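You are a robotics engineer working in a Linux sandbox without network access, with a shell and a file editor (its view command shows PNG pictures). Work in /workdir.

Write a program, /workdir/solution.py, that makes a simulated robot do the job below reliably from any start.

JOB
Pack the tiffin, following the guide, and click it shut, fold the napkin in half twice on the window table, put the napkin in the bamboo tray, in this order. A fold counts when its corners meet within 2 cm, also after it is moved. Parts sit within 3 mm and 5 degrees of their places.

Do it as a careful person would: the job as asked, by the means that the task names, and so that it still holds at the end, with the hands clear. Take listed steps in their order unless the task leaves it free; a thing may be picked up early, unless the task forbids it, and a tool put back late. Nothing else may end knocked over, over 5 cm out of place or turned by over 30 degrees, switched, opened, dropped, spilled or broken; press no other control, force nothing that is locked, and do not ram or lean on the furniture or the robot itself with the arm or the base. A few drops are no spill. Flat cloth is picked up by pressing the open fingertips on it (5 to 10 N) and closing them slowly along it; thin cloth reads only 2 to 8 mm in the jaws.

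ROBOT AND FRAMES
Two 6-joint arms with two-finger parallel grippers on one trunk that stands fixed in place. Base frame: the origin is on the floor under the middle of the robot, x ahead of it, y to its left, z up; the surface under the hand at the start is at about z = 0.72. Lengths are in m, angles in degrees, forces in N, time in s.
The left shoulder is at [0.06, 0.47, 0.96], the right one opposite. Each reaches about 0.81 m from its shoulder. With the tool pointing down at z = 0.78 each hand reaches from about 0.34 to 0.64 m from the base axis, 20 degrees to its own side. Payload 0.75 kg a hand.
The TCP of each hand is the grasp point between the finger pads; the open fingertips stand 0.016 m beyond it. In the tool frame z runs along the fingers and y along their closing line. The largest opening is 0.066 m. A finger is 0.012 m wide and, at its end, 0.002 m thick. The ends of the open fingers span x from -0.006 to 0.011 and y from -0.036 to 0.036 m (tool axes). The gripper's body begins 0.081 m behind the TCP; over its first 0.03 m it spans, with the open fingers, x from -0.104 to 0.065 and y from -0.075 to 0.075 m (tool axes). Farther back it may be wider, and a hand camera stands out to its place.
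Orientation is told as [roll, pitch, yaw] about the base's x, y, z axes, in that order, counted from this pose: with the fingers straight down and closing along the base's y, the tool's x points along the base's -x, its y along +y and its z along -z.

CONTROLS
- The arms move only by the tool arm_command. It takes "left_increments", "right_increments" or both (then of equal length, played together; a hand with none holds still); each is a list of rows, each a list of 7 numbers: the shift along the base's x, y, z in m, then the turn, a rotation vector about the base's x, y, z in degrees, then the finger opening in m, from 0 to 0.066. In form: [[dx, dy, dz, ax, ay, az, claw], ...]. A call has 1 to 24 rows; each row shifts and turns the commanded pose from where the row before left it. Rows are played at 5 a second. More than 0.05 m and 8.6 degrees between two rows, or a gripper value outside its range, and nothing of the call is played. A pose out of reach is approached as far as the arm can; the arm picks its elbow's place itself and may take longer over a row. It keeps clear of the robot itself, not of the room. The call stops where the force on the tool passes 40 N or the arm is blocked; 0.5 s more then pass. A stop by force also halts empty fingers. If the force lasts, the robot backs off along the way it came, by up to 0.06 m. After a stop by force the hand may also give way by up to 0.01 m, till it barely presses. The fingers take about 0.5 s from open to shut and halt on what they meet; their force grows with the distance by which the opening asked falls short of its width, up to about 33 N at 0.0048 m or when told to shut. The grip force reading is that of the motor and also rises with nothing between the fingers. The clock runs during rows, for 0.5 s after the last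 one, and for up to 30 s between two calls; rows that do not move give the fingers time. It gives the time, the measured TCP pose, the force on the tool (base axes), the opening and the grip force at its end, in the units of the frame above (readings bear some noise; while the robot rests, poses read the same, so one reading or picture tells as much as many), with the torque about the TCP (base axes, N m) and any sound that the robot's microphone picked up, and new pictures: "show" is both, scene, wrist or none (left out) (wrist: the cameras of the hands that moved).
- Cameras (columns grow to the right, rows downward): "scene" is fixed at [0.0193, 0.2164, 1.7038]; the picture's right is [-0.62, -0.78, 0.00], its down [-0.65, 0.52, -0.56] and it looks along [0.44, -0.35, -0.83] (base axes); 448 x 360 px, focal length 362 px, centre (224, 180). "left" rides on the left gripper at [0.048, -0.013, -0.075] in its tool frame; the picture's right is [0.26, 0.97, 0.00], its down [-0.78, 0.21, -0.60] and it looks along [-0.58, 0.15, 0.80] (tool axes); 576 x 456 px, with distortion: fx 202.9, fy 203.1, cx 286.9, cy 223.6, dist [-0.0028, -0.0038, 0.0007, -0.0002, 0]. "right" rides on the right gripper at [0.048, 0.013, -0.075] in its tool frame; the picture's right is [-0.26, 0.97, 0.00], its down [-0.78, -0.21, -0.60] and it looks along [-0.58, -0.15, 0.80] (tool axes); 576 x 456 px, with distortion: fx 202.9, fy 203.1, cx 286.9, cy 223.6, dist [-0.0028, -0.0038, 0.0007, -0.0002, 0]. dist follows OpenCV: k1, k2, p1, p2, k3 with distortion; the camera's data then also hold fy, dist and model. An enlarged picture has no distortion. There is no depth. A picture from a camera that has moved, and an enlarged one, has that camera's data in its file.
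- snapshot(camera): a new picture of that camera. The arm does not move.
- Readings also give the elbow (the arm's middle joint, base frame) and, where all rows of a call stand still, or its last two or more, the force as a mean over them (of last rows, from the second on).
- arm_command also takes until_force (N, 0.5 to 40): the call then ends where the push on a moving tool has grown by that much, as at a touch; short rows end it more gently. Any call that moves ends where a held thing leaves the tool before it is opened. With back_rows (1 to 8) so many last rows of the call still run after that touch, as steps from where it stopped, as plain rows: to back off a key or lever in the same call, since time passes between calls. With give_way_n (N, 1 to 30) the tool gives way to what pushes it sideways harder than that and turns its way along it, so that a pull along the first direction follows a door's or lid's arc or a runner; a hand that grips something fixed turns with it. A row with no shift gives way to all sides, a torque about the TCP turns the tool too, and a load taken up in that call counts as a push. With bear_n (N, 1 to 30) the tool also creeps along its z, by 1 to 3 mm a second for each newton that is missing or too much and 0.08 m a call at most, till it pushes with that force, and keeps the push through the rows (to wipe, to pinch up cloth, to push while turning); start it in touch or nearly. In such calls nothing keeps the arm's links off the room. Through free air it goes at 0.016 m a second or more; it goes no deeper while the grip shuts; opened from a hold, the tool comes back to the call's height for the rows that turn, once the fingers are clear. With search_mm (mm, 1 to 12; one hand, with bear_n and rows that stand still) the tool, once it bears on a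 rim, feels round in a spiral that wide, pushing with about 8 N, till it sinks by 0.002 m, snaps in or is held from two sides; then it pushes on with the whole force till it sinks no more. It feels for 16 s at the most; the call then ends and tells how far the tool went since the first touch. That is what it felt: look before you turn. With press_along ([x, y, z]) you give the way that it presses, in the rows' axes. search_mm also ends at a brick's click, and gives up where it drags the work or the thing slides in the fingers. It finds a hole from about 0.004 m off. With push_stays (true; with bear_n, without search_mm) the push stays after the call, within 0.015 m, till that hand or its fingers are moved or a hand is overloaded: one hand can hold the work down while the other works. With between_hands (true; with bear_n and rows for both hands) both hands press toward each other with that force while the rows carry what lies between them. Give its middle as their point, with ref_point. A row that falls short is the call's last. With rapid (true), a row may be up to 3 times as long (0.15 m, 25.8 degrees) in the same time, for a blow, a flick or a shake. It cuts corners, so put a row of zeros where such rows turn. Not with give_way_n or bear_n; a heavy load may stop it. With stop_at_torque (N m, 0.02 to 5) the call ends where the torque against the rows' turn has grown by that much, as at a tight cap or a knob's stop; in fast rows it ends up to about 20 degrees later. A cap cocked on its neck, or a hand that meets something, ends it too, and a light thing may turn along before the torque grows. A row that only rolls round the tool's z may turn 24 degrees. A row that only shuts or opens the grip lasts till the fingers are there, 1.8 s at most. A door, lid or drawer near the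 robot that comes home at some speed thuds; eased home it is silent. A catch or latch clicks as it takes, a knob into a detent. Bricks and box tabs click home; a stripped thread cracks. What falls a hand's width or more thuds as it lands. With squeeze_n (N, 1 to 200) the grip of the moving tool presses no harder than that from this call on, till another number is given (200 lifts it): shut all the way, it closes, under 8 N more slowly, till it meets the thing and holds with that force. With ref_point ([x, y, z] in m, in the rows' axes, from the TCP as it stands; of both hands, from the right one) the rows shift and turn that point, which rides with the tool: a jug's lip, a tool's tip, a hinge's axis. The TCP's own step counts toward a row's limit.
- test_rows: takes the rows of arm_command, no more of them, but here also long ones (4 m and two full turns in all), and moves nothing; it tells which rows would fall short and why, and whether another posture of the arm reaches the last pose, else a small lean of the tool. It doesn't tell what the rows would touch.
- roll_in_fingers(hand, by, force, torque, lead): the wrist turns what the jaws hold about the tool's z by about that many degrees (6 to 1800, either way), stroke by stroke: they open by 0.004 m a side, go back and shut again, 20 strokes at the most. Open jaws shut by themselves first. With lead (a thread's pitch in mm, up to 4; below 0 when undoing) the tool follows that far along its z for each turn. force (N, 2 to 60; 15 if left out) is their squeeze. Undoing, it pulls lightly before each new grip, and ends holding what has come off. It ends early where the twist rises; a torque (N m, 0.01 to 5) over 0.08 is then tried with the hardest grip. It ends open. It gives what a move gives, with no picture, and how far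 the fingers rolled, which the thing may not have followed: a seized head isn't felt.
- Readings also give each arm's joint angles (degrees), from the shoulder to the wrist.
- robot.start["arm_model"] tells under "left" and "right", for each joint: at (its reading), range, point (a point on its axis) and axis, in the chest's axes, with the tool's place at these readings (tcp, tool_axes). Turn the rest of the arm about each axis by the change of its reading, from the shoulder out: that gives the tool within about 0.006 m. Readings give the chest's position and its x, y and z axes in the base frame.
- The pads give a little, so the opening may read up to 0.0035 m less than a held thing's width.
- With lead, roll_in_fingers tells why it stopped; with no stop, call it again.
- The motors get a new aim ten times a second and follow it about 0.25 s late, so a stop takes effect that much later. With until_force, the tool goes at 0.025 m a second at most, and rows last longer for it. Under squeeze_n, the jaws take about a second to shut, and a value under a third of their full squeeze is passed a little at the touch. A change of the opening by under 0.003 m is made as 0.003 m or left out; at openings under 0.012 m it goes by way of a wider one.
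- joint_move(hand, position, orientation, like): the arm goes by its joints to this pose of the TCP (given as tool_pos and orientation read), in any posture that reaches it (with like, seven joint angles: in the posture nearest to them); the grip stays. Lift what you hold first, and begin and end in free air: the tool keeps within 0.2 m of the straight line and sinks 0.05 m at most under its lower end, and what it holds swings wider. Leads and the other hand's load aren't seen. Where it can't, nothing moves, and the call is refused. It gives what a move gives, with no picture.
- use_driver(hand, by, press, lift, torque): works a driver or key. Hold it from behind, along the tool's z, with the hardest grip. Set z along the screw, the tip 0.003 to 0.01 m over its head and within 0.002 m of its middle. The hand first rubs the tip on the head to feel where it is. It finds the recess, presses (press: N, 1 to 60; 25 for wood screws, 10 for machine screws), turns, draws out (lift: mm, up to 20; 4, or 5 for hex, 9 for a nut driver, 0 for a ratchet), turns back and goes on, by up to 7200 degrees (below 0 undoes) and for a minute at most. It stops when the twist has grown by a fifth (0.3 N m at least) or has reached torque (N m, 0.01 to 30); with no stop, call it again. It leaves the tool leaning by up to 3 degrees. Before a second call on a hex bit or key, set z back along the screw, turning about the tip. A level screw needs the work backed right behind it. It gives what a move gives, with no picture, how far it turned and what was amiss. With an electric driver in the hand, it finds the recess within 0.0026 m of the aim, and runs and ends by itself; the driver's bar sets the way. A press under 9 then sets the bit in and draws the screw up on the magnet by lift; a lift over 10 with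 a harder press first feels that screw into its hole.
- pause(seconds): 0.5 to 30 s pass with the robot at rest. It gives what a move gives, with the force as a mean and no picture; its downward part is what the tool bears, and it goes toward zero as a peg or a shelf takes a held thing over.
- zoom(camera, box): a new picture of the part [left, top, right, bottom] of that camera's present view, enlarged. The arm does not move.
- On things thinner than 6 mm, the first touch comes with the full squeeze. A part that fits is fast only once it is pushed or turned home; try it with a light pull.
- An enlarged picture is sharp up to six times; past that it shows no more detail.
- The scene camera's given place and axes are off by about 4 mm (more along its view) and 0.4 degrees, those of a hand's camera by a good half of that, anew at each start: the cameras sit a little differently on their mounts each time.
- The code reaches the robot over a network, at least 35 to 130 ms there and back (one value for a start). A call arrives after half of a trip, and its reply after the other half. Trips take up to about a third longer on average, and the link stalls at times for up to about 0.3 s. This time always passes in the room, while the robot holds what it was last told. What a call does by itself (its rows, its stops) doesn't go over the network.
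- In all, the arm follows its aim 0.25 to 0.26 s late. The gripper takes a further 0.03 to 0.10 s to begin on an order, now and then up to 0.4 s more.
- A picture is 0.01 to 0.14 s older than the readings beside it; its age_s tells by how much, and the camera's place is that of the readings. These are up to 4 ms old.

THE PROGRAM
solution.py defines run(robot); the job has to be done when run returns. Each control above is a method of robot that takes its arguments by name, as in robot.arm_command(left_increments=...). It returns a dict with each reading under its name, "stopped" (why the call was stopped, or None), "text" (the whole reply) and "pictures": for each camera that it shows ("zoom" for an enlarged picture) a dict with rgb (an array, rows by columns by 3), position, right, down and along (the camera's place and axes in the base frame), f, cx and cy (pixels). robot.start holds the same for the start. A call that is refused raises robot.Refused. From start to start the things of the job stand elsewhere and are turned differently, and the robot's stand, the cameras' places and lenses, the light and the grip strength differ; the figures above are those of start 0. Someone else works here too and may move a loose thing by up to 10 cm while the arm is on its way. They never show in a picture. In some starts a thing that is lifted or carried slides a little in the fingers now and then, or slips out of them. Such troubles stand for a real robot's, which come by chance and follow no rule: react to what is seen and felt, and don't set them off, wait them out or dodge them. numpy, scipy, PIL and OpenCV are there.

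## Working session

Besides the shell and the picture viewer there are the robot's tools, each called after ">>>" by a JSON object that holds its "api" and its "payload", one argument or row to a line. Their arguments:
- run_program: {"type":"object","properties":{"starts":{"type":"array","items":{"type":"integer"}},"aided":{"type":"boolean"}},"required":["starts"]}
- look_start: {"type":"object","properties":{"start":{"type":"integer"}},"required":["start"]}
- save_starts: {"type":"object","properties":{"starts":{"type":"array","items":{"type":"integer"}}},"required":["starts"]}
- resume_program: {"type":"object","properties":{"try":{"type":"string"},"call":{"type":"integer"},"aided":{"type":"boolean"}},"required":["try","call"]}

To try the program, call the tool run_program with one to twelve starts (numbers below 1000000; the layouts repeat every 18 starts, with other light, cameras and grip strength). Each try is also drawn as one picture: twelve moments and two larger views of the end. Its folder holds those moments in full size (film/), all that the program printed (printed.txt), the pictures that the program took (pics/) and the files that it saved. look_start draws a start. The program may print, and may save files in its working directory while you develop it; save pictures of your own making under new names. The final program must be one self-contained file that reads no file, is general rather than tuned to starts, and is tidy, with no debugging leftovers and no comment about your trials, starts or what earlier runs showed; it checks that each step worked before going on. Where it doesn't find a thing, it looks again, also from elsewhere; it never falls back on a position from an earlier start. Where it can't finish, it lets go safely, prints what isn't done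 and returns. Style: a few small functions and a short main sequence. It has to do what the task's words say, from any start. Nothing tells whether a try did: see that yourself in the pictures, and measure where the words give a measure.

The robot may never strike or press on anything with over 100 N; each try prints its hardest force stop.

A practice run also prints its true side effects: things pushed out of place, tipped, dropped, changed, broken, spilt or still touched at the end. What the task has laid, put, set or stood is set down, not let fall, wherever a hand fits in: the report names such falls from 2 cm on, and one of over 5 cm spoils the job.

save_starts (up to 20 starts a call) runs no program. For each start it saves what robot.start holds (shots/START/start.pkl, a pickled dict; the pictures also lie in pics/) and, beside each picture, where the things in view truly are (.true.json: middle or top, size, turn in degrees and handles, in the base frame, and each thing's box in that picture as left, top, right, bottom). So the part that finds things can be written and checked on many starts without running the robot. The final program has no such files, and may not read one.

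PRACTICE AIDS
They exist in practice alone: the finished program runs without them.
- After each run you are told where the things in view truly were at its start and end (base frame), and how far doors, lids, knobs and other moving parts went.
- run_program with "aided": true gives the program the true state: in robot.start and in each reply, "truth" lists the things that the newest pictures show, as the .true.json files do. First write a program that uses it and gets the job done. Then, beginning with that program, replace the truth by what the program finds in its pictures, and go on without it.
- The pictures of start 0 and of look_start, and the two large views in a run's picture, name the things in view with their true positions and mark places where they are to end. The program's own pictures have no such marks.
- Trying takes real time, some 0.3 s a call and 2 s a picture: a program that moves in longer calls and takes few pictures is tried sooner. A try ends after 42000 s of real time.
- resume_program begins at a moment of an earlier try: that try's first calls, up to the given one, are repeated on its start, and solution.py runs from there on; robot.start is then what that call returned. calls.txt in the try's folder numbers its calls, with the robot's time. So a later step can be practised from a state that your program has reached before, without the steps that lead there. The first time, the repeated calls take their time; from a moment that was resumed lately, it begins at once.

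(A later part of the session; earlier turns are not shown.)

```bash
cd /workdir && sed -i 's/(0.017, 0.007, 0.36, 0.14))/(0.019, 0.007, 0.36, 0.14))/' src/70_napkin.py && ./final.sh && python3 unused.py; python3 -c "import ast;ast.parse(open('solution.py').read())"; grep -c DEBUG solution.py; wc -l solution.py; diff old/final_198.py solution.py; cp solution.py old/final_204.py
```

```text
0
1865 solution.py
undefined []
unused globals []
long 6 163
0
1865 solution.py
1274c1274
< DESCENT = ((0, 0.07, 0.25, 0.24), (0.013, 0.038, 0.31, 0.24), (0.017, 0.007, 0.36, 0.14))   # inward, height, lean, lag
---
> DESCENT = ((0, 0.07, 0.25, 0.24), (0.013, 0.038, 0.31, 0.24), (0.019, 0.007, 0.36, 0.14))   # inward, height, lean, lag
1338c1338
<     """How red the table looks, and whether it is seen, on a grid of steps ahead of a point and across."""
---
>     """How red the table looks, whether it is seen, and whether it glares white, on a grid of steps ahead of a point and across."""
1342c1342
<     return rgb @ [1, -2, 1] / (rgb.sum(2) + 20), sample(view.free, pixels) > 0.5
---
>     return rgb @ [1, -2, 1] / (rgb.sum(2) + 20), sample(view.free, pixels) > 0.5, rgb.min(2) > 190
1348c1348
<     red, seen = redness(view, point, ahead, steps, across)
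---
>     red, seen, _ = redness(view, point, ahead, steps, across)
1357c1357
<     red, seen = redness(view, point, outward, steps, across)
---
>     red, seen, white = redness(view, point, outward, steps, across)
1360,1361c1360,1361
<     clear = count[:, 0] > 26
<     last = np.cumsum(clear * np.clip(pattern - 0.018, -0.005, 0.008)).argmax()
---
>     clear, least = count[:, 0] > 26, np.where(white.mean(1) > 0.6, 0.001, -0.005)   # glare blanks the pale stripes
>     last = np.cumsum(clear * np.clip(pattern - 0.018, least, 0.008)).argmax()
1370c1370
<     red, seen = redness(view, point, heading(0), steps, steps)
---
>     red, seen, _ = redness(view, point, heading(0), steps, steps)
```

>>> {"api": "run_program", "payload": {
  "starts": [260,261,262,263,264,265,266,267,268,269]
}}

```text
start 260: the program ran to its end; ended at 949 s after 744 calls; force stops 0; side effects: none; picture: runs/204_start260/film.png
truly, at the start (base frame, m): yellow rice tin middle [0.53, -0.465, 0.752], turned -90.0 degrees; roti roll middle [0.286, -0.484, 0.739], turned 3.0 degrees; roti roll middle [0.354, -0.465, 0.739], turned 0.0 degrees; roti roll middle [0.414, -0.465, 0.739], turned 0.0 degrees; laddoo sweet middle [0.456, -0.22, 0.747], turned -20.0 degrees; laddoo sweet middle [0.501, -0.33, 0.747], turned -90.0 degrees; laddoo sweet middle [0.566, -0.212, 0.747], turned 37.0 degrees; laddoo sweet middle [0.534, -0.274, 0.747], turned 173.0 degrees; red tiffin tin middle [0.335, -0.602, 0.752], turned -90.0 degrees; green tiffin tin middle [0.42, -0.728, 0.755], turned -90.0 degrees; tiffin lid middle [0.52, -0.615, 0.744], turned -90.0 degrees; napkin middle [0.398, 0.098, 0.72], its own corners [[0.26, 0.229, 0.721], [0.266, -0.031, 0.721], [0.529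, -0.029, 0.721], [0.523, 0.231, 0.722]], 100% lying open; window table top [0.605, -0.45, 0.72], turned -90.0 degrees; tray top [0.314, -0.304, 0.733], turned -88.0 degrees; bamboo tray middle [0.314, -0.304, 0.739], turned -88.0 degrees; blue board middle [0.435, -0.49, 0.724], turned -90.0 degrees
truly, at the end (base frame, m): yellow rice tin middle [0.532, -0.468, 0.752], turned -90.0 degrees; red tiffin tin middle [0.532, -0.468, 0.792], turned -87.0 degrees; green tiffin tin middle [0.532, -0.468, 0.835], turned -88.0 degrees; tiffin lid middle [0.532, -0.468, 0.871], turned -90.0 degrees; napkin middle [0.308, -0.285, 0.738], its own corners [[0.246, -0.221, 0.737], [0.248, -0.235, 0.734], [0.251, -0.218, 0.734], [0.253, -0.216, 0.738]], 26% lying open; tray top [0.314, -0.304, 0.733], turned -88.0 degrees; bamboo tray middle [0.314, -0.304, 0.739], turned -88.0 degrees; blue board middle [0.435, -0.49, 0.724], turned -90.0 degrees

start 261: the program ran to its end; ended at 1044 s after 782 calls; force stops 0; side effects: none; picture: runs/204_start261/film.png
truly, at the start (base frame, m): yellow rice tin middle [0.588, -0.419, 0.752], turned 166.0 degrees; roti roll middle [0.339, -0.383, 0.739], turned 4.0 degrees; roti roll middle [0.42, -0.393, 0.739], turned -10.0 degrees; roti roll middle [0.466, -0.408, 0.739], turned 0.0 degrees; laddoo sweet middle [0.704, -0.14, 0.736], turned 84.0 degrees; laddoo sweet middle [0.553, -0.273, 0.747], turned -90.0 degrees; laddoo sweet middle [0.622, -0.199, 0.747], turned -90.0 degrees; laddoo sweet middle [0.64, -0.269, 0.747], turned -55.0 degrees; red tiffin tin middle [0.385, -0.544, 0.752], turned -90.0 degrees; green tiffin tin middle [0.47, -0.671, 0.755], turned -90.0 degrees; tiffin lid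 middle [0.57, -0.559, 0.744], turned -90.0 degrees; napkin middle [0.445, 0.154, 0.72], its own corners [[0.348, 0.318, 0.721], [0.282, 0.067, 0.721], [0.536, -0.003, 0.721], [0.601, 0.249, 0.722]], 100% lying open; window table top [0.655, -0.4, 0.72], turned -90.0 degrees; tray top [0.419, -0.235, 0.733], turned -90.0 degrees; bamboo tray middle [0.419, -0.235, 0.739], turned -90.0 degrees; blue board middle [0.486, -0.433, 0.724], turned -90.0 degrees
truly, at the end (base frame, m): yellow rice tin middle [0.591, -0.42, 0.752], turned 167.0 degrees; red tiffin tin middle [0.591, -0.42, 0.792], turned -90.0 degrees; green tiffin tin middle [0.591, -0.42, 0.835], turned -89.0 degrees; tiffin lid middle [0.591, -0.42, 0.871], turned -91.0 degrees; napkin middle [0.421, -0.229, 0.737], its own corners [[0.355, -0.172, 0.736], [0.359, -0.17, 0.734], [0.359, -0.17, 0.735], [0.363, -0.164, 0.736]], 27% lying open; window table top [0.655, -0.4, 0.72], turned -90.0 degrees; tray top [0.42, -0.235, 0.733], turned -90.0 degrees; bamboo tray middle [0.42, -0.235, 0.739], turned -90.0 degrees; blue board middle [0.486, -0.433, 0.724], turned -90.0 degrees

start 262: the program ran to its end; ended at 938 s after 736 calls; force stops 0; side effects: none; picture: runs/204_start262/film.png
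truly, at the start (base frame, m): yellow rice tin middle [0.535, -0.452, 0.752], turned -88.0 degrees; roti roll middle [0.299, -0.459, 0.739], turned 2.0 degrees; roti roll middle [0.359, -0.457, 0.739], turned 2.0 degrees; roti roll middle [0.406, -0.439, 0.739], turned 9.0 degrees; laddoo sweet middle [0.5, -0.243, 0.747], turned -88.0 degrees; laddoo sweet middle [0.512, -0.302, 0.747], turned 120.0 degrees; laddoo sweet middle [0.584, -0.214, 0.747], turned -130.0 degrees; laddoo sweet middle [0.574, -0.297, 0.747], turned 79.0 degrees; red tiffin tin middle [0.343, -0.595, 0.752], turned -88.0 degrees; green tiffin tin middle [0.432, -0.718, 0.755], turned -88.0 degrees; tiffin lid middle [0.529, -0.603, 0.744], turned -88.0 degrees; napkin middle [0.437, 0.136, 0.72], its own corners [[0.295, 0.264, 0.721], [0.307, 0.004, 0.721], [0.57, 0.013, 0.721], [0.558, 0.272, 0.722]], 100% lying open; tray top [0.367, -0.284, 0.733], turned -88.0 degrees; bamboo tray middle [0.367, -0.284, 0.739], turned -88.0 degrees; blue board middle [0.44, -0.48, 0.724], turned -88.0 degrees
truly, at the end (base frame, m): yellow rice tin middle [0.537, -0.452, 0.752], turned -89.0 degrees; red tiffin tin middle [0.537, -0.452, 0.792], turned -90.0 degrees; green tiffin tin middle [0.537, -0.452, 0.835], turned -86.0 degrees; tiffin lid middle [0.537, -0.452, 0.871], turned -89.0 degrees; napkin middle [0.369, -0.282, 0.737], its own corners [[0.316, -0.216, 0.736], [0.307, -0.219, 0.734], [0.309, -0.217, 0.734], [0.32, -0.214, 0.736]], 26% lying open; tray top [0.368, -0.284, 0.733], turned -88.0 degrees; bamboo tray middle [0.368, -0.284, 0.739], turned -88.0 degrees; blue board middle [0.441, -0.48, 0.724], turned -88.0 degrees

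start 263: the program ran to its end; ended at 986 s after 741 calls; force stops 0; side effects: none; picture: runs/204_start263/film.png
truly, at the start (base frame, m): yellow rice tin middle [0.526, -0.451, 0.752], turned -93.0 degrees; roti roll middle [0.298, -0.412, 0.739], turned 3.0 degrees; roti roll middle [0.35, -0.441, 0.739], turned -3.0 degrees; roti roll middle [0.411, -0.468, 0.739], turned -149.0 degrees; laddoo sweet middle [0.513, -0.22, 0.747], turned 91.0 degrees; laddoo sweet middle [0.508, -0.284, 0.747], turned -31.0 degrees; laddoo sweet middle [0.577, -0.244, 0.747], turned -93.0 degrees; laddoo sweet middle [0.572, -0.319, 0.747], turned -93.0 degrees; red tiffin tin middle [0.323, -0.577, 0.752], turned -93.0 degrees; green tiffin tin middle [0.401, -0.708, 0.755], turned -93.0 degrees; tiffin lid middle [0.507, -0.601, 0.744], turned -93.0 degrees; napkin middle [0.433, 0.131, 0.72], its own corners [[0.308, 0.275, 0.721], [0.289, 0.016, 0.721], [0.551, -0.006, 0.721], [0.57, 0.253, 0.722]], 100% lying open; window table top [0.605, -0.45, 0.72], turned -90.0 degrees; tray top [0.373, -0.269, 0.733], turned -93.0 degrees; bamboo tray middle [0.373, -0.269, 0.739], turned -93.0 degrees; blue board middle [0.429, -0.471, 0.724], turned -93.0 degrees
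truly, at the end (base frame, m): yellow rice tin middle [0.504, -0.438, 0.752], turned -97.0 degrees; red tiffin tin middle [0.504, -0.438, 0.792], turned -94.0 degrees; green tiffin tin middle [0.504, -0.438, 0.835], turned -96.0 degrees; tiffin lid middle [0.504, -0.438, 0.871], turned -94.0 degrees; napkin middle [0.378, -0.262, 0.739], its own corners [[0.32, -0.199, 0.735], [0.327, -0.195, 0.734], [0.325, -0.193, 0.735], [0.327, -0.194, 0.736]], 26% lying open; window table top [0.605, -0.45, 0.72], turned -90.0 degrees; tray top [0.373, -0.269, 0.733], turned -93.0 degrees; bamboo tray middle [0.373, -0.269, 0.739], turned -93.0 degrees; blue board middle [0.43, -0.471, 0.724], turned -93.0 degrees

start 264: the program ran to its end; ended at 910 s after 715 calls; force stops 0; side effects: none; picture: runs/204_start264/film.png
truly, at the start (base frame, m): yellow rice tin middle [0.53, -0.465, 0.752], turned -90.0 degrees; roti roll middle [0.294, -0.465, 0.739], turned 0.0 degrees; roti roll middle [0.354, -0.465, 0.739], turned 0.0 degrees; roti roll middle [0.414, -0.465, 0.739], turned 0.0 degrees; laddoo sweet middle [0.501, -0.255, 0.747], turned -90.0 degrees; laddoo sweet middle [0.501, -0.33, 0.747], turned -90.0 degrees; laddoo sweet middle [0.558, -0.212, 0.747], turned 65.0 degrees; laddoo sweet middle [0.587, -0.304, 0.747], turned -101.0 degrees; red tiffin tin middle [0.335, -0.602, 0.752], turned -90.0 degrees; green tiffin tin middle [0.42, -0.728, 0.755], turned -90.0 degrees; tiffin lid middle [0.52, -0.615, 0.744], turned -90.0 degrees; napkin middle [0.392, 0.161, 0.72], its own corners [[0.261, 0.299, 0.721], [0.253, 0.039, 0.721], [0.516, 0.028, 0.721], [0.524, 0.287, 0.722]], 100% lying open; tray top [0.367, -0.292, 0.733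], turned -90.0 degrees; bamboo tray middle [0.367, -0.292, 0.739], turned -90.0 degrees; blue board middle [0.435, -0.49, 0.724], turned -90.0 degrees
truly, at the end (base frame, m): yellow rice tin middle [0.531, -0.462, 0.752], turned -90.0 degrees; red tiffin tin middle [0.531, -0.462, 0.792], turned -89.0 degrees; green tiffin tin middle [0.531, -0.462, 0.835], turned -87.0 degrees; tiffin lid middle [0.531, -0.462, 0.871], turned -90.0 degrees; napkin middle [0.372, -0.284, 0.738], its own corners [[0.309, -0.226, 0.736], [0.314, -0.222, 0.734], [0.315, -0.22, 0.735], [0.315, -0.219, 0.736]], 26% lying open; tray top [0.367, -0.292, 0.733], turned -90.0 degrees; bamboo tray middle [0.367, -0.292, 0.739], turned -90.0 degrees; blue board middle [0.435, -0.49, 0.724], turned -90.0 degrees

start 265: the program ran to its end; ended at 982 s after 802 calls; force stops 0; side effects: none; picture: runs/204_start265/film.png
truly, at the start (base frame, m): yellow rice tin middle [0.53, -0.465, 0.752], turned -90.0 degrees; roti roll middle [0.294, -0.465, 0.739], turned 0.0 degrees; roti roll middle [0.354, -0.465, 0.739], turned 0.0 degrees; roti roll middle [0.398, -0.461, 0.739], turned -180.0 degrees; laddoo sweet middle [0.577, -0.2, 0.747], turned -72.0 degrees; laddoo sweet middle [0.501, -0.33, 0.747], turned -90.0 degrees; laddoo sweet middle [0.569, -0.255, 0.747], turned -90.0 degrees; laddoo sweet middle [0.566, -0.317, 0.747], turned 123.0 degrees; red tiffin tin middle [0.335, -0.602, 0.752], turned -90.0 degrees; green tiffin tin middle [0.42, -0.728, 0.755], turned -90.0 degrees; tiffin lid middle [0.52, -0.615, 0.744], turned -90.0 degrees; napkin middle [0.478, 0.126, 0.72], its own corners [[0.337, 0.256, 0.721], [0.347, -0.004, 0.721],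 [0.609, 0.002, 0.721], [0.6, 0.262, 0.722]], 100% lying open; tray top [0.367, -0.292, 0.733], turned -90.0 degrees; bamboo tray middle [0.367, -0.292, 0.739], turned -90.0 degrees; blue board middle [0.435, -0.49, 0.724], turned -90.0 degrees
truly, at the end (base frame, m): yellow rice tin middle [0.53, -0.467, 0.752], turned -90.0 degrees; red tiffin tin middle [0.53, -0.467, 0.792], turned -90.0 degrees; green tiffin tin middle [0.53, -0.467, 0.835], turned -85.0 degrees; tiffin lid middle [0.53, -0.467, 0.871], turned -90.0 degrees; napkin middle [0.366, -0.283, 0.737], its own corners [[0.304, -0.222, 0.736], [0.309, -0.221, 0.734], [0.309, -0.221, 0.735], [0.31, -0.217, 0.736]], 26% lying open; tray top [0.367, -0.292, 0.733], turned -90.0 degrees; bamboo tray middle [0.367, -0.292, 0.739], turned -90.0 degrees; blue board middle [0.435, -0.49, 0.724], turned -90.0 degrees
green tin: stopped in row 4 (right hand): the held thing left the tool; the commanded pose is now the measured one; trying again

start 266: the program ran to its end; ended at 1079 s after 846 calls; force stops 0; side effects: none; picture: runs/204_start266/film.png
truly, at the start (base frame, m): yellow rice tin middle [0.58, -0.415, 0.752], turned -90.0 degrees; roti roll middle [0.344, -0.415, 0.739], turned 0.0 degrees; roti roll middle [0.401, -0.389, 0.739], turned -38.0 degrees; roti roll middle [0.464, -0.415, 0.739], turned 0.0 degrees; laddoo sweet middle [0.551, -0.205, 0.747], turned -90.0 degrees; laddoo sweet middle [0.551, -0.28, 0.747], turned -90.0 degrees; laddoo sweet middle [0.622, -0.187, 0.747], turned -172.0 degrees; laddoo sweet middle [0.607, -0.252, 0.747], turned 122.0 degrees; red tiffin tin middle [0.385, -0.552, 0.752], turned -90.0 degrees; green tiffin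 tin middle [0.47, -0.678, 0.755], turned -90.0 degrees; tiffin lid middle [0.57, -0.565, 0.744], turned -90.0 degrees; napkin middle [0.516, 0.141, 0.72], its own corners [[0.357, 0.246, 0.721], [0.407, -0.009, 0.721], [0.666, 0.039, 0.721], [0.615, 0.294, 0.722]], 100% lying open; window table top [0.655, -0.4, 0.72], turned -90.0 degrees; tray top [0.417, -0.242, 0.733], turned -90.0 degrees; bamboo tray middle [0.417, -0.242, 0.739], turned -90.0 degrees; blue board middle [0.485, -0.44, 0.724], turned -90.0 degrees
truly, at the end (base frame, m): yellow rice tin middle [0.583, -0.417, 0.752], turned -91.0 degrees; red tiffin tin middle [0.583, -0.417, 0.792], turned -91.0 degrees; green tiffin tin middle [0.583, -0.417, 0.835], turned -89.0 degrees; tiffin lid middle [0.583, -0.417, 0.871], turned -90.0 degrees; napkin middle [0.415, -0.243, 0.738], its own corners [[0.355, -0.184, 0.736], [0.357, -0.18, 0.734], [0.357, -0.179, 0.735], [0.359, -0.178, 0.736]], 27% lying open; tray top [0.417, -0.242, 0.733], turned -90.0 degrees; bamboo tray middle [0.417, -0.242, 0.739], turned -90.0 degrees; blue board middle [0.485, -0.44, 0.724], turned -90.0 degrees

start 267: the program ran to its end; ended at 1143 s after 892 calls; force stops 0; side effects: none; picture: runs/204_start267/film.png
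truly, at the start (base frame, m): yellow rice tin middle [0.58, -0.415, 0.752], turned -90.0 degrees; roti roll middle [0.344, -0.415, 0.739], turned 0.0 degrees; roti roll middle [0.404, -0.443, 0.739], turned 84.0 degrees; roti roll middle [0.464, -0.415, 0.739], turned 0.0 degrees; laddoo sweet middle [0.631, -0.101, 0.737], turned -37.0 degrees; laddoo sweet middle [0.551, -0.28, 0.747], turned -90.0 degrees; laddoo sweet middle [0.547, -0.199, 0.747], turned -94.0 degrees; laddoo sweet middle [0.606, -0.213, 0.747], turned -109.0 degrees; red tiffin tin middle [0.385, -0.552, 0.752], turned -90.0 degrees; green tiffin tin middle [0.47, -0.678, 0.755], turned -90.0 degrees; tiffin lid middle [0.57, -0.565, 0.744], turned -90.0 degrees; napkin middle [0.506, 0.154, 0.72], its own corners [[0.379, 0.296, 0.721], [0.364, 0.037, 0.721], [0.626, 0.018, 0.721], [0.641, 0.277, 0.722]], 100% lying open; window table top [0.655, -0.4, 0.72], turned -90.0 degrees; tray top [0.41, -0.215, 0.733], turned 88.0 degrees; bamboo tray middle [0.41, -0.215, 0.739], turned 88.0 degrees; blue board middle [0.485, -0.44, 0.724], turned -90.0 degrees
truly, at the end (base frame, m): yellow rice tin middle [0.583, -0.413, 0.752], turned -89.0 degrees; red tiffin tin middle [0.583, -0.413, 0.792], turned -90.0 degrees; green tiffin tin middle [0.583, -0.413, 0.835], turned -90.0 degrees; tiffin lid middle [0.583, -0.413, 0.871], turned -90.0 degrees; napkin middle [0.407, -0.217, 0.738], its own corners [[0.35, -0.157, 0.736], [0.349, -0.149, 0.734], [0.352, -0.149, 0.735], [0.355, -0.152, 0.736]], 26% lying open; tray top [0.408, -0.223, 0.733], turned 90.0 degrees; bamboo tray middle [0.408, -0.223, 0.739], turned 90.0 degrees; blue board middle [0.485, -0.44, 0.724], turned -90.0 degrees

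start 268: the program ran to its end; ended at 996 s after 793 calls; force stops 0; side effects: none; picture: runs/204_start268/film.png
truly, at the start (base frame, m): yellow rice tin middle [0.526, -0.457, 0.752], turned -180.0 degrees; roti roll middle [0.296, -0.444, 0.739], turned 0.0 degrees; roti roll middle [0.356, -0.445, 0.739], turned 0.0 degrees; roti roll middle [0.41, -0.427, 0.739], turned 27.0 degrees; laddoo sweet middle [0.54, -0.228, 0.747], turned -100.0 degrees; laddoo sweet middle [0.504, -0.311, 0.747], turned -90.0 degrees; laddoo sweet middle [0.597, -0.216, 0.747], turned 10.0 degrees; laddoo sweet middle [0.563, -0.353, 0.747], turned -152.0 degrees; red tiffin tin middle [0.336, -0.581, 0.752], turned -90.0 degrees; green tiffin tin middle [0.42, -0.708, 0.755], turned -90.0 degrees; tiffin lid middle [0.521, -0.596, 0.744], turned -90.0 degrees; napkin middle [0.43, 0.123, 0.72], its own corners [[0.311, 0.272, 0.721], [0.281, 0.014, 0.721], [0.542, -0.019, 0.721], [0.571, 0.239, 0.722]], 100% lying open; window table top [0.605, -0.45, 0.72], turned -90.0 degrees; tray top [0.37, -0.272, 0.733], turned -90.0 degrees; bamboo tray middle [0.37, -0.272, 0.739], turned -90.0 degrees; blue board middle [0.437, -0.47, 0.724], turned -90.0 degrees
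truly, at the end (base frame, m): yellow rice tin middle [0.532, -0.458, 0.752], turned -179.0 degrees; red tiffin tin middle [0.532, -0.458, 0.792], turned -87.0 degrees; green tiffin tin middle [0.532, -0.458, 0.835], turned -89.0 degrees; tiffin lid middle [0.532, -0.458, 0.871], turned -90.0 degrees; napkin middle [0.374, -0.268, 0.738], its own corners [[0.315, -0.209, 0.735], [0.319, -0.2, 0.734], [0.319, -0.2, 0.735], [0.323, -0.202, 0.736]], 26% lying open; window table top [0.605, -0.45, 0.72], turned -90.0 degrees; tray top [0.37, -0.272, 0.733], turned -90.0 degrees; bamboo tray middle [0.37, -0.272, 0.739], turned -90.0 degrees; blue board middle [0.437, -0.47, 0.724], turned -90.0 degrees

start 269: the program ran to its end; ended at 920 s after 659 calls; force stops 0; side effects: none; picture: runs/204_start269/film.png
truly, at the start (base frame, m): yellow rice tin middle [0.53, -0.465, 0.752], turned -90.0 degrees; roti roll middle [0.294, -0.465, 0.739], turned 0.0 degrees; roti roll middle [0.354, -0.465, 0.739], turned 0.0 degrees; roti roll middle [0.414, -0.465, 0.739], turned 0.0 degrees; laddoo sweet middle [0.501, -0.255, 0.747], turned -90.0 degrees; laddoo sweet middle [0.497, -0.363, 0.747], turned 170.0 degrees; laddoo sweet middle [0.578, -0.21, 0.747], turned 98.0 degrees; laddoo sweet middle [0.572, -0.277, 0.747], turned 101.0 degrees; red tiffin tin middle [0.335, -0.602, 0.752], turned -90.0 degrees; green tiffin tin middle [0.42, -0.728, 0.755], turned -90.0 degrees; tiffin lid middle [0.52, -0.615, 0.744], turned -90.0 degrees; napkin middle [0.355, 0.082, 0.72], its own corners [[0.226, 0.223, 0.721], [0.214, -0.037, 0.721], [0.477, -0.052, 0.721], [0.488, 0.207, 0.722]], 100% lying open; tray top [0.367, -0.292, 0.733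], turned -90.0 degrees; blue board middle [0.435, -0.49, 0.724], turned -90.0 degrees; bamboo tray middle [0.367, -0.292, 0.739], turned -90.0 degrees
truly, at the end (base frame, m): yellow rice tin middle [0.533, -0.465, 0.752], turned -90.0 degrees; red tiffin tin middle [0.533, -0.465, 0.792], turned -90.0 degrees; green tiffin tin middle [0.533, -0.465, 0.835], turned -90.0 degrees; tiffin lid middle [0.533, -0.465, 0.871], turned -94.0 degrees; napkin middle [0.372, -0.28, 0.737], its own corners [[0.311, -0.224, 0.737], [0.312, -0.221, 0.734], [0.306, -0.219, 0.735], [0.308, -0.218, 0.736]], 27% lying open; tray top [0.367, -0.292, 0.733], turned -90.0 degrees; bamboo tray middle [0.367, -0.292, 0.739], turned -90.0 degrees; blue board middle [0.435, -0.49, 0.724], turned -90.0 degrees
```

```bash
cd /workdir && python3 - <<'E'
import numpy as np, itertools
C={260:[[0.246,-0.221,0.737],[0.248,-0.235,0.734],[0.251,-0.218,0.734],[0.253,-0.216,0.738]],
261:[[0.355,-0.172,0.736],[0.359,-0.17,0.734],[0.359,-0.17,0.735],[0.363,-0.164,0.736]],
262:[[0.316,-0.216,0.736],[0.307,-0.219,0.734],[0.309,-0.217,0.734],[0.32,-0.214,0.736]],
263:[[0.32,-0.199,0.735],[0.327,-0.195,0.734],[0.325,-0.193,0.735],[0.327,-0.194,0.736]],
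264:[[0.309,-0.226,0.736],[0.314,-0.222,0.734],[0.315,-0.22,0.735],[0.315,-0.219,0.736]],
265:[[0.304,-0.222,0.736],[0.309,-0.221,0.734],[0.309,-0.221,0.735],[0.31,-0.217,0.736]],
266:[[0.355,-0.184,0.736],[0.357,-0.18,0.734],[0.357,-0.179,0.735],[0.359,-0.178,0.736]],
267:[[0.35,-0.157,0.736],[0.349,-0.149,0.734],[0.352,-0.149,0.735],[0.355,-0.152,0.736]],
268:[[0.315,-0.209,0.735],[0.319,-0.2,0.734],[0.319,-0.2,0.735],[0.323,-0.202,0.736]],
269:[[0.311,-0.224,0.737],[0.312,-0.221,0.734],[0.306,-0.219,0.735],[0.308,-0.218,0.736]]}
for k,c in C.items():
    c=np.array(c); print(k, round(1000*max(np.linalg.norm(a-b) for a,b in itertools.combinations(c,2)),1))
E
for s in 260 261 262 263 264 265 266 267 268 269; do echo "== $s: $(cat runs/204_start$s/printed.txt)"; grep -c -i snap runs/204_start$s/calls.txt; done; cat final.sh build.sh; head -30 an91.py; cat food.py
```

```text
260 20.0
261 11.3
262 14.1
263 8.7
264 9.2
265 7.8
266 7.2
267 8.3
268 10.7
269 7.3
== 260: 
97
== 261: 
95
== 262: 
98
== 263: 
94
== 264: 
90
== 265: green tin: stopped in row 4 (right hand): the held thing left the tool; the commanded pose is now the measured one; trying again
100
== 266: 
99
== 267: 
99
== 268: 
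93
== 269: 
85
#!/bin/bash
cd /workdir; cat src/[1-9]*.py | grep -v '^ *DEBUG(' > solution.py; python3 -m py_compile solution.py; python3 -m pyflakes solution.py 2>/dev/null; grep -c DEBUG solution.py; wc -l solution.py
#!/bin/bash
# usage: build.sh [tail]   (default: src/90_main.py)
cd /workdir; cat src/[1-8]*.py > lib.py; cat lib.py ${1:-src/90_main.py} > solution.py; python3 -m py_compile solution.py
exec(open('off.py').read())
import sys
def DEBUG(*a): pass
for folder in sys.argv[1:]:
    folder='runs/'+folder
    bench,V=final_bench(folder)
    _,W=final_views(folder,slice(7,200),A=bench.arm)
    out=[]; last=None
    for v in W:
        tip=v.from_tool(TIP)
        for tk,z in (('yellow tin',.776),('red tin',.815),('green tin',.861)):
            if abs(tip[2]-z-.056)<.004 and gap(tip,bench.board[:2]+[.1,.03])<.1:
                ts=bench.search(tk,[v],tip,.05,[],z-SHAPES[tk].height) or [Thing(tk,at(tip,z)).fit([v],reach=.01)]; t=ts[0]; t.fit_rim(v)
                if t.support>.3:
                    out.append('%s%s:%d,%d'%(v.tag[:3],tk[0],*np.round(1e3*t.pos[:2])))
                    if tk=='red tin': last=v,t
    print(folder,' '.join(out))
    if '246' in folder:
        v,t=last; Rm=turn(bench.board[2]*UP); ys=np.arange(-.04,.0401,.0005); xs=np.arange(-.025,.025,.001)
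        g=t.pos+np.array([[Rm@[x,y,SHAPES['roti'].height+FLOOR-t.shape.height] for x in xs] for y in ys])
        p=sample(v.rgb,v.project(g)).sum(2).mean(1)
        print('dark seams at',[round(1e3*ys[m][p[m].argmin()],1) for m in (abs(ys+.0115)<.007,abs(ys-.0115)<.007)])
exec(open('off.py').read())
import sys
from multiprocessing import Pool
def DEBUG(*a): pass
def one(folder):
    bench,V=final_bench(folder); ys=bench.search('yellow tin',V,bench.board[:2]+[.02,.05],(.29,.45),[]); y=ys[0] if ys else Thing('yellow tin',at(bench.board[:2]+[.1,.05],.752)); ys or print(folder,'yellow not in first views')
    _,W=final_views(folder,slice(7,200),A=bench.arm); out=[]; ims=[]; Rm=turn(bench.board[2]*UP)
    for tk,z,kind,slots in (('red tin',.815,'roti',ROTI_SLOTS),('green tin',.861,'laddoo',LADDOO_SLOTS)):
        best=None
        for v in W:
            tip=v.from_tool(TIP)
            if abs(tip[2]-z-.055)<.004 and gap(tip,y.pos)<.16:
                ts=bench.search(tk,[v],tip,.05,[],z-SHAPES[tk].height) or [Thing(tk,at(tip,z)).fit([v],reach=.01)]; t=ts[0]; t.fit_rim(v)
                fs=[Thing(kind,t.pos+Rm@at(s,SHAPES[kind].height+FLOOR-t.shape.height),bench.board[2]).fit([v],reach=.004) for s in slots]
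                if sum(f.support>.35 for f in fs)>=(2 if kind=='roti' else 4): best=v,t,fs
        if best is None: out.append(kind+' ?'); ims.append(np.zeros((200,200,3),np.uint8)); continue
        v,t,fs=best
        out.append(' '.join(str(np.int32(np.round(1e3*((f.pos-t.pos)@Rm)[:2])).tolist()).replace(' ','')+('y%d'%np.degrees(wrap(f.yaw-bench.board[2],np.pi)) if kind=='roti' else '')+'?'*int(f.support<.3) for f in fs))
        ims.append(cv2.resize(ortho(v,t.pos,.062,z=z-.01,cell=.0006),(200,200)))
    im=np.vstack(ims); cv2.putText(im,folder[-3:],(3,14),0,.5,(255,0,0),2)
    return folder[-3:]+' '+' | '.join(out),im
with Pool(2) as p: R=p.map(one,sorted(glob.glob('runs/%s_start*'%sys.argv[1])),1)
for r,_ in R: print(r)
ims=[im for _,im in R]; n=(len(ims)+1)//2; ims.append(0*ims[0])
cv2.imwrite('a.png',np.vstack([np.hstack(ims[:n]),np.hstack(ims[n:2*n])])[...,::-1])
```

```bash
cd /workdir && ./build.sh >/dev/null; OMP_NUM_THREADS=1 timeout 500 python3 food.py 204; ./final.sh; cmp solution.py old/final_204.py && echo same
```

```text
runs/204_start261 yellow not in first views
260 [-1,23]y0 [-2,-24]y-1 [2,-1]y0? | [21,-19] [-18,20] [20,19] [-18,-20]
261 [1,22]y0 [0,-23]y0 [2,1]y-4? | [19,-19] [-18,20] [19,19] [-20,-20]
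262 [-1,23]y0 [0,-23]y-1 [0,0]y-1? | [19,-21] [-20,20] [20,18] [-19,-20]
263 [0,24]y0 [0,-25]y0 [0,2]y-1? | [19,-21] [-19,20] [21,18] [-19,-19]
264 [-1,23]y0 [1,-25]y0 [-1,0]y0 | [20,-20] [-19,21] [20,20] [-21,-19]
265 [-1,23]y0 [1,-24]y0 [0,1]y0? | [19,-20] [-20,21] [19,21] [-19,-19]
266 [-1,23]y-1 [-1,-25]y-1 [-1,3]y1? | [20,-21] [-20,20] [20,20] [-19,-20]
267 [1,24]y0 [-1,-23]y0 [-1,0]y1? | [19,-20] [-19,20] [20,20] [-20,-18]
268 [0,23]y0 [1,-24]y0 [-1,-1]y0? | [20,-22] [-20,18] [21,19] [-19,-20]
269 [0,24]y0 [-2,-24]y0 [1,0]y0 | [19,-19] [-18,20] [19,20] [-18,-19]
0
1865 solution.py
same
```

View /workdir/a.png

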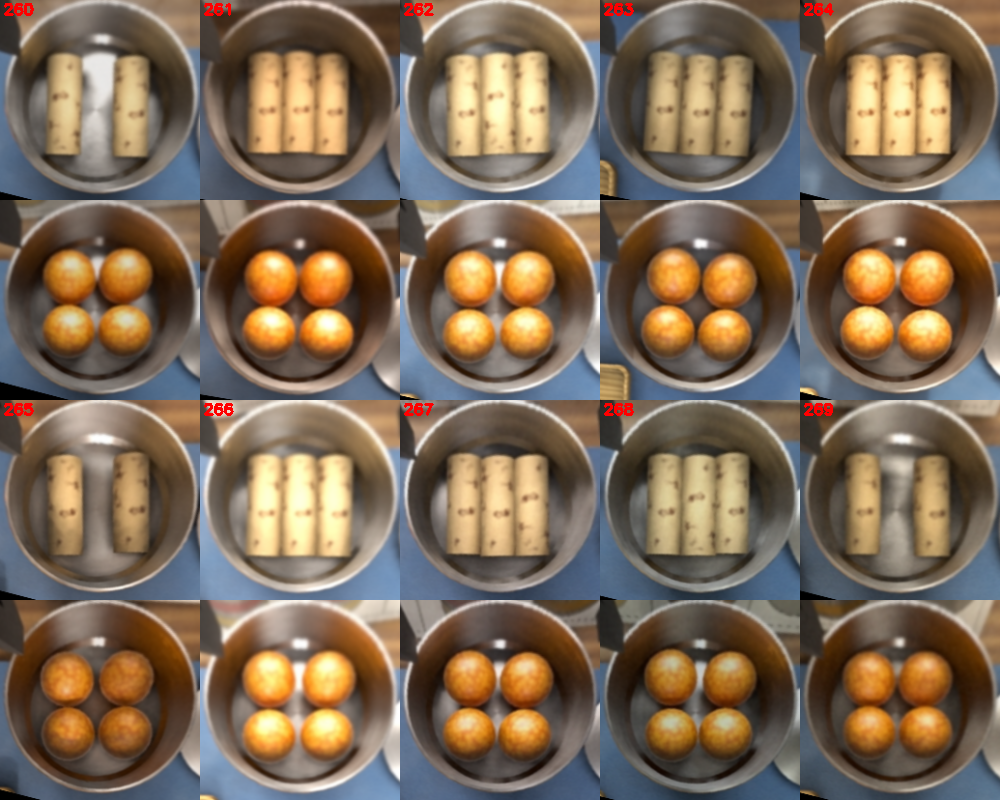

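View /workdir/runs/204_start260/film.png

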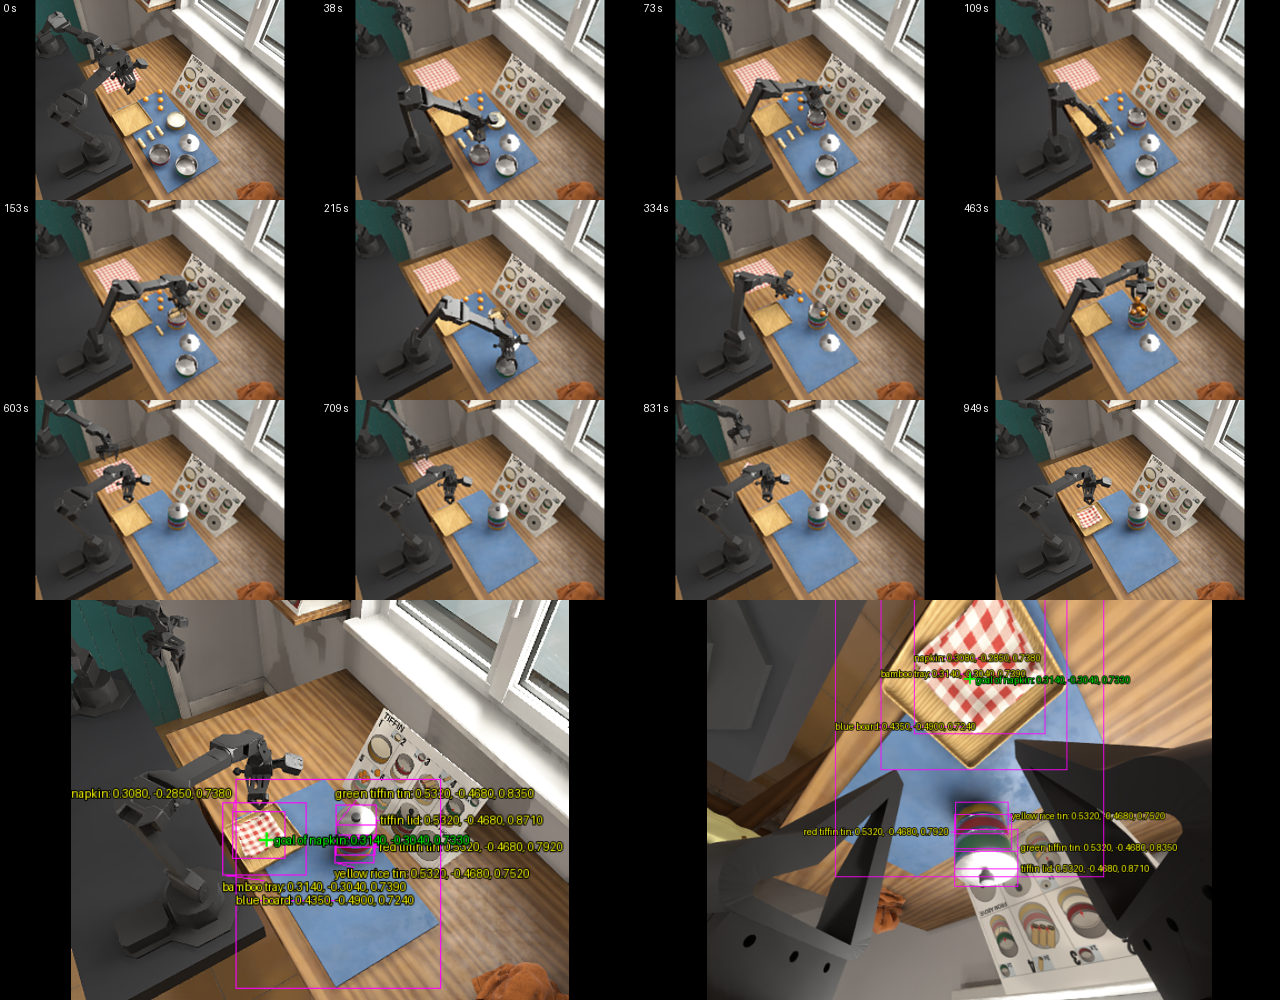

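```bash
cd /workdir && ./build.sh >/dev/null; OMP_NUM_THREADS=1 timeout 400 python3 an91.py 204_start263 204_start268; ./final.sh; cat napviews.py | head -40; cat an97.py; cat t84.py
```

```text
runs/204_start263 023y:498,-437 071r:499,-438 085r:500,-438 108r:500,-438 130r:500,-438 148r:500,-438 163r:500,-439 184r:500,-439 203r:500,-439 238g:499,-439 272g:500,-439 292g:500,-439 316g:500,-439 333g:500,-440 350g:501,-440 362g:500,-440 388g:501,-439 413g:504,-438 441g:503,-437 467g:502,-437 482g:503,-437 509g:503,-437 550g:503,-438
runs/204_start268 022y:528,-457 065r:530,-456 081r:529,-457 102r:530,-456 119r:529,-457 141r:530,-456 157r:530,-458 180r:529,-457 193r:530,-458 234g:531,-458 249g:531,-458 272g:530,-458 289g:533,-459 316g:532,-460 351g:532,-458 368g:532,-460 396g:533,-459 416g:533,-459 446g:534,-459 470g:532,-458 496g:533,-459 542g:533,-459
0
1865 solution.py
# cache calibrated napkin-phase views of unaided runs: nv/RUN.pkl
from off import *
import off,sys,os
from multiprocessing import Pool
off.DEBUG=lambda *a:None
src=open('off.py').read(); exec(src[src.index('def final_views'):src.index('def final_bench')].replace("0<k<7 and side=='right'","0<k<6").replace('def final_views','def left_views').replace('BOARD_VIEWS',"TABLE_VIEWS['left']"),off.__dict__)
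def one(folder):
    out='nv/'+folder[5:]+'.pkl'
    if os.path.exists(out): return
    num=lambda f:int(f.split('/')[-1].split('_')[0])
    Ls=sorted(map(num,glob.glob(folder+'/pics/*_left.json'))); Rs=sorted(map(num,glob.glob(folder+'/pics/*_right.json')))
    if len(Ls)<8: return
    B,V=final_bench(folder); R=B.arm
    k=sum(r<Ls[1] for r in Rs); _,V2=final_views(folder,slice(k-2,k),'right',R)
    L,V3=off.left_views(folder,slice(1,6),'left')
    board=calibrate(V+V2+V3,B.board)
    pickle.dump(dict(board=board,R=(R.offsets,R.mount),L=(L.offsets,L.mount),k=k),open(out,'wb'))
def views(name):
    st=pickle.load(open('nv/'+name+'.pkl','rb')); s0=pickle.load(open('shots/0/start.pkl','rb')); V=[]
    for side,first in (('left',6),('right',st['k'])):
        A=Arm(FakeRobot(s0),side); A.offsets,A.mount=st[side[0].upper()]; V+=final_views('runs/'+name,slice(first,999),side,A)[1]
    for v in V: v.n=int(v.tag.split('_')[0]); v.tip=v.from_tool(TIP)
    return st['board'],sorted(V,key=lambda v:v.n)
if __name__=='__main__':
    os.makedirs('nv',exist_ok=True)
    with Pool(2) as p: p.map(one,[f for r in sys.argv[1:] for f in sorted(glob.glob('runs/%s_start*'%r))],1)
from napviews import *
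rows=[]
for name in sys.argv[1:]:
    board,V=views(name); k=[i for i,v in enumerate(V) if 'right' in v.tag and v.tip[2]<.81 and v.tip[1]>.05][-1]
    ims=[cv2.resize(np.uint8(V[k].rgb.clip(0,255))[:300,:420],(336,240))]
    for v in V[k+1:k+3]: ims.append(cv2.resize(np.uint8(v.rgb.clip(0,255))[:280,:392],(336,240)))
    ims.append(cv2.resize(np.uint8(V[k+6].rgb.clip(0,255))[:200,60:340],(336,240)))
    im=np.hstack(ims); cv2.putText(im,name[-3:],(3,230),0,.6,(0,255,255),2); rows.append(im)
cv2.imwrite('a.png',np.vstack(rows)[...,::-1])
INW,WIDE,PRESSED=.075,.04,0
def run(robot):
    d=resumed(robot,''); left,right=L,R=d.L,d.R; L.opening=0; globals().update(DEBUG=lambda *a:None); print(INW,WIDE,end=': ')
    def log(tag=''):
        d.look(R); c=corners(d); a=unit(at(c[2]-c[3],0)); b=np.cross(UP,a); print(tag+'%d,%d'%(mm(a@(c[1]-c[2])),mm(b@(c[1]-c[2]))),end=' '); return mm([a@(R.tip-mine(d,c[2])),b@(R.tip-mine(d,c[2]))]),mm(mine(d,c[2])[:2])
    way=np.radians(-87); d.look(L); corner=beside(L.tip,way,-STUB-.015,-INSET)
    near=d.board[0]-TABLE_EDGE; goal=beside(np.array([max(near + 0.02, 0.295), 0.108, 0]), SECOND_WAY, 0, -NAPKIN / 2)
    right.opening = WIDE
    if not PRESSED:
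        if R.tip[2]<.73: R.opening=.04; lift_off([R],.016); R.opening=WIDE
        pos, rot = right.reaching(beside(corner, way, 0.23, INW), hand_pose(way + np.radians(150)))
        right.move(*right.reaching(pos + 0.12 * UP, rot)); log('before ')
        press_on({right: (pos, rot)}, LIGHT_PRESS)
    print(log('on '),end=' ')
    ends = {right: (beside(goal, SECOND_WAY, 0.23, INW), hand_pose(np.pi / 2, 0.1, np.pi / 2)),
            left: (beside(goal, SECOND_WAY, STUB, INSET), hand_pose(SECOND_WAY + np.pi / 2, 0.25, SECOND_WAY))}
    starts = {arm: (arm.tip, arm.rot) for arm in ends}
    for share in (0.25, 0.5, 0.75, 1, 1):
        rows = {}
        for arm, (tip, rot) in starts.items():
            pos, rot = tip_pose(tip + share * (ends[arm][0] - tip), turn(share * turn_between(rot, ends[arm][1])) @ rot)
            rows[arm] = [[*at(pos - arm.pos, 0) / 6, *np.degrees(turn_between(arm.rot, rot)) / 6, arm.opening]] * 6
        play(rows, **LIGHT_PRESS); r=log()
    print(r); lift_off([right], 0.016); lift_off([left], 0.006); right.move(*right.reaching(right.tip + 0.07 * UP, right.rot)); log('off ')
```

```bash
cd /workdir && cat > roti.py <<'E'
# last view over the red tin: ends and seams of the three rotis, measured from brightness profiles
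exec(open('off.py').read())
import sys
from multiprocessing import Pool
def DEBUG(*a): pass
def one(folder):
    bench,V=final_bench(folder); _,W=final_views(folder,slice(7,200),A=bench.arm); Rm=turn(bench.board[2]*UP); z=.815; last=None
    for v in W:
        tip=v.from_tool(TIP)
        if abs(tip[2]-z-.055)<.004 and gap(tip,bench.board[:2]+[.1,.03])<.13:
            ts=bench.search('red tin',[v],tip,.05,[],z-SHAPES['red tin'].height) or [Thing('red tin',at(tip,z)).fit([v],reach=.01)]; t=ts[0]; t.fit_rim(v)
            if t.support>.3: last=v,t
    v,t=last; s=np.arange(-.05,.0501,.0005)
    g=t.pos+np.array([[Rm@[x,y,SHAPES['roti'].height+FLOOR-t.shape.height] for y in s[::-1]] for x in s[::-1]])
    im=np.uint8(sample(v.rgb,v.project(g)).clip(0,255)); im=cv2.resize(im,(400,400))
    for y in (-.023,0,.023):
        cv2.rectangle(im,(int(200-4e3*(y+.0115)),int(200-4e3*.033)),(int(200-4e3*(y-.0115)),int(200+4e3*.033)),(0,255,0),1)
    cv2.putText(im,folder[-3:]+' '+v.tag[:3],(3,24),0,.8,(255,0,0),2)
    return cv2.resize(im,(300,300),interpolation=cv2.INTER_AREA)
with Pool(2) as p: ims=p.map(one,sorted(glob.glob('runs/%s_start*'%sys.argv[1])),1)
n=(len(ims)+1)//2; ims.append(0*ims[0])
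cv2.imwrite('a.png',np.vstack([np.hstack(ims[:n]),np.hstack(ims[n:2*n])])[...,::-1])
E
./build.sh >/dev/null; OMP_NUM_THREADS=1 timeout 500 python3 roti.py 204; ./final.sh
```

```text
0
1865 solution.py
```

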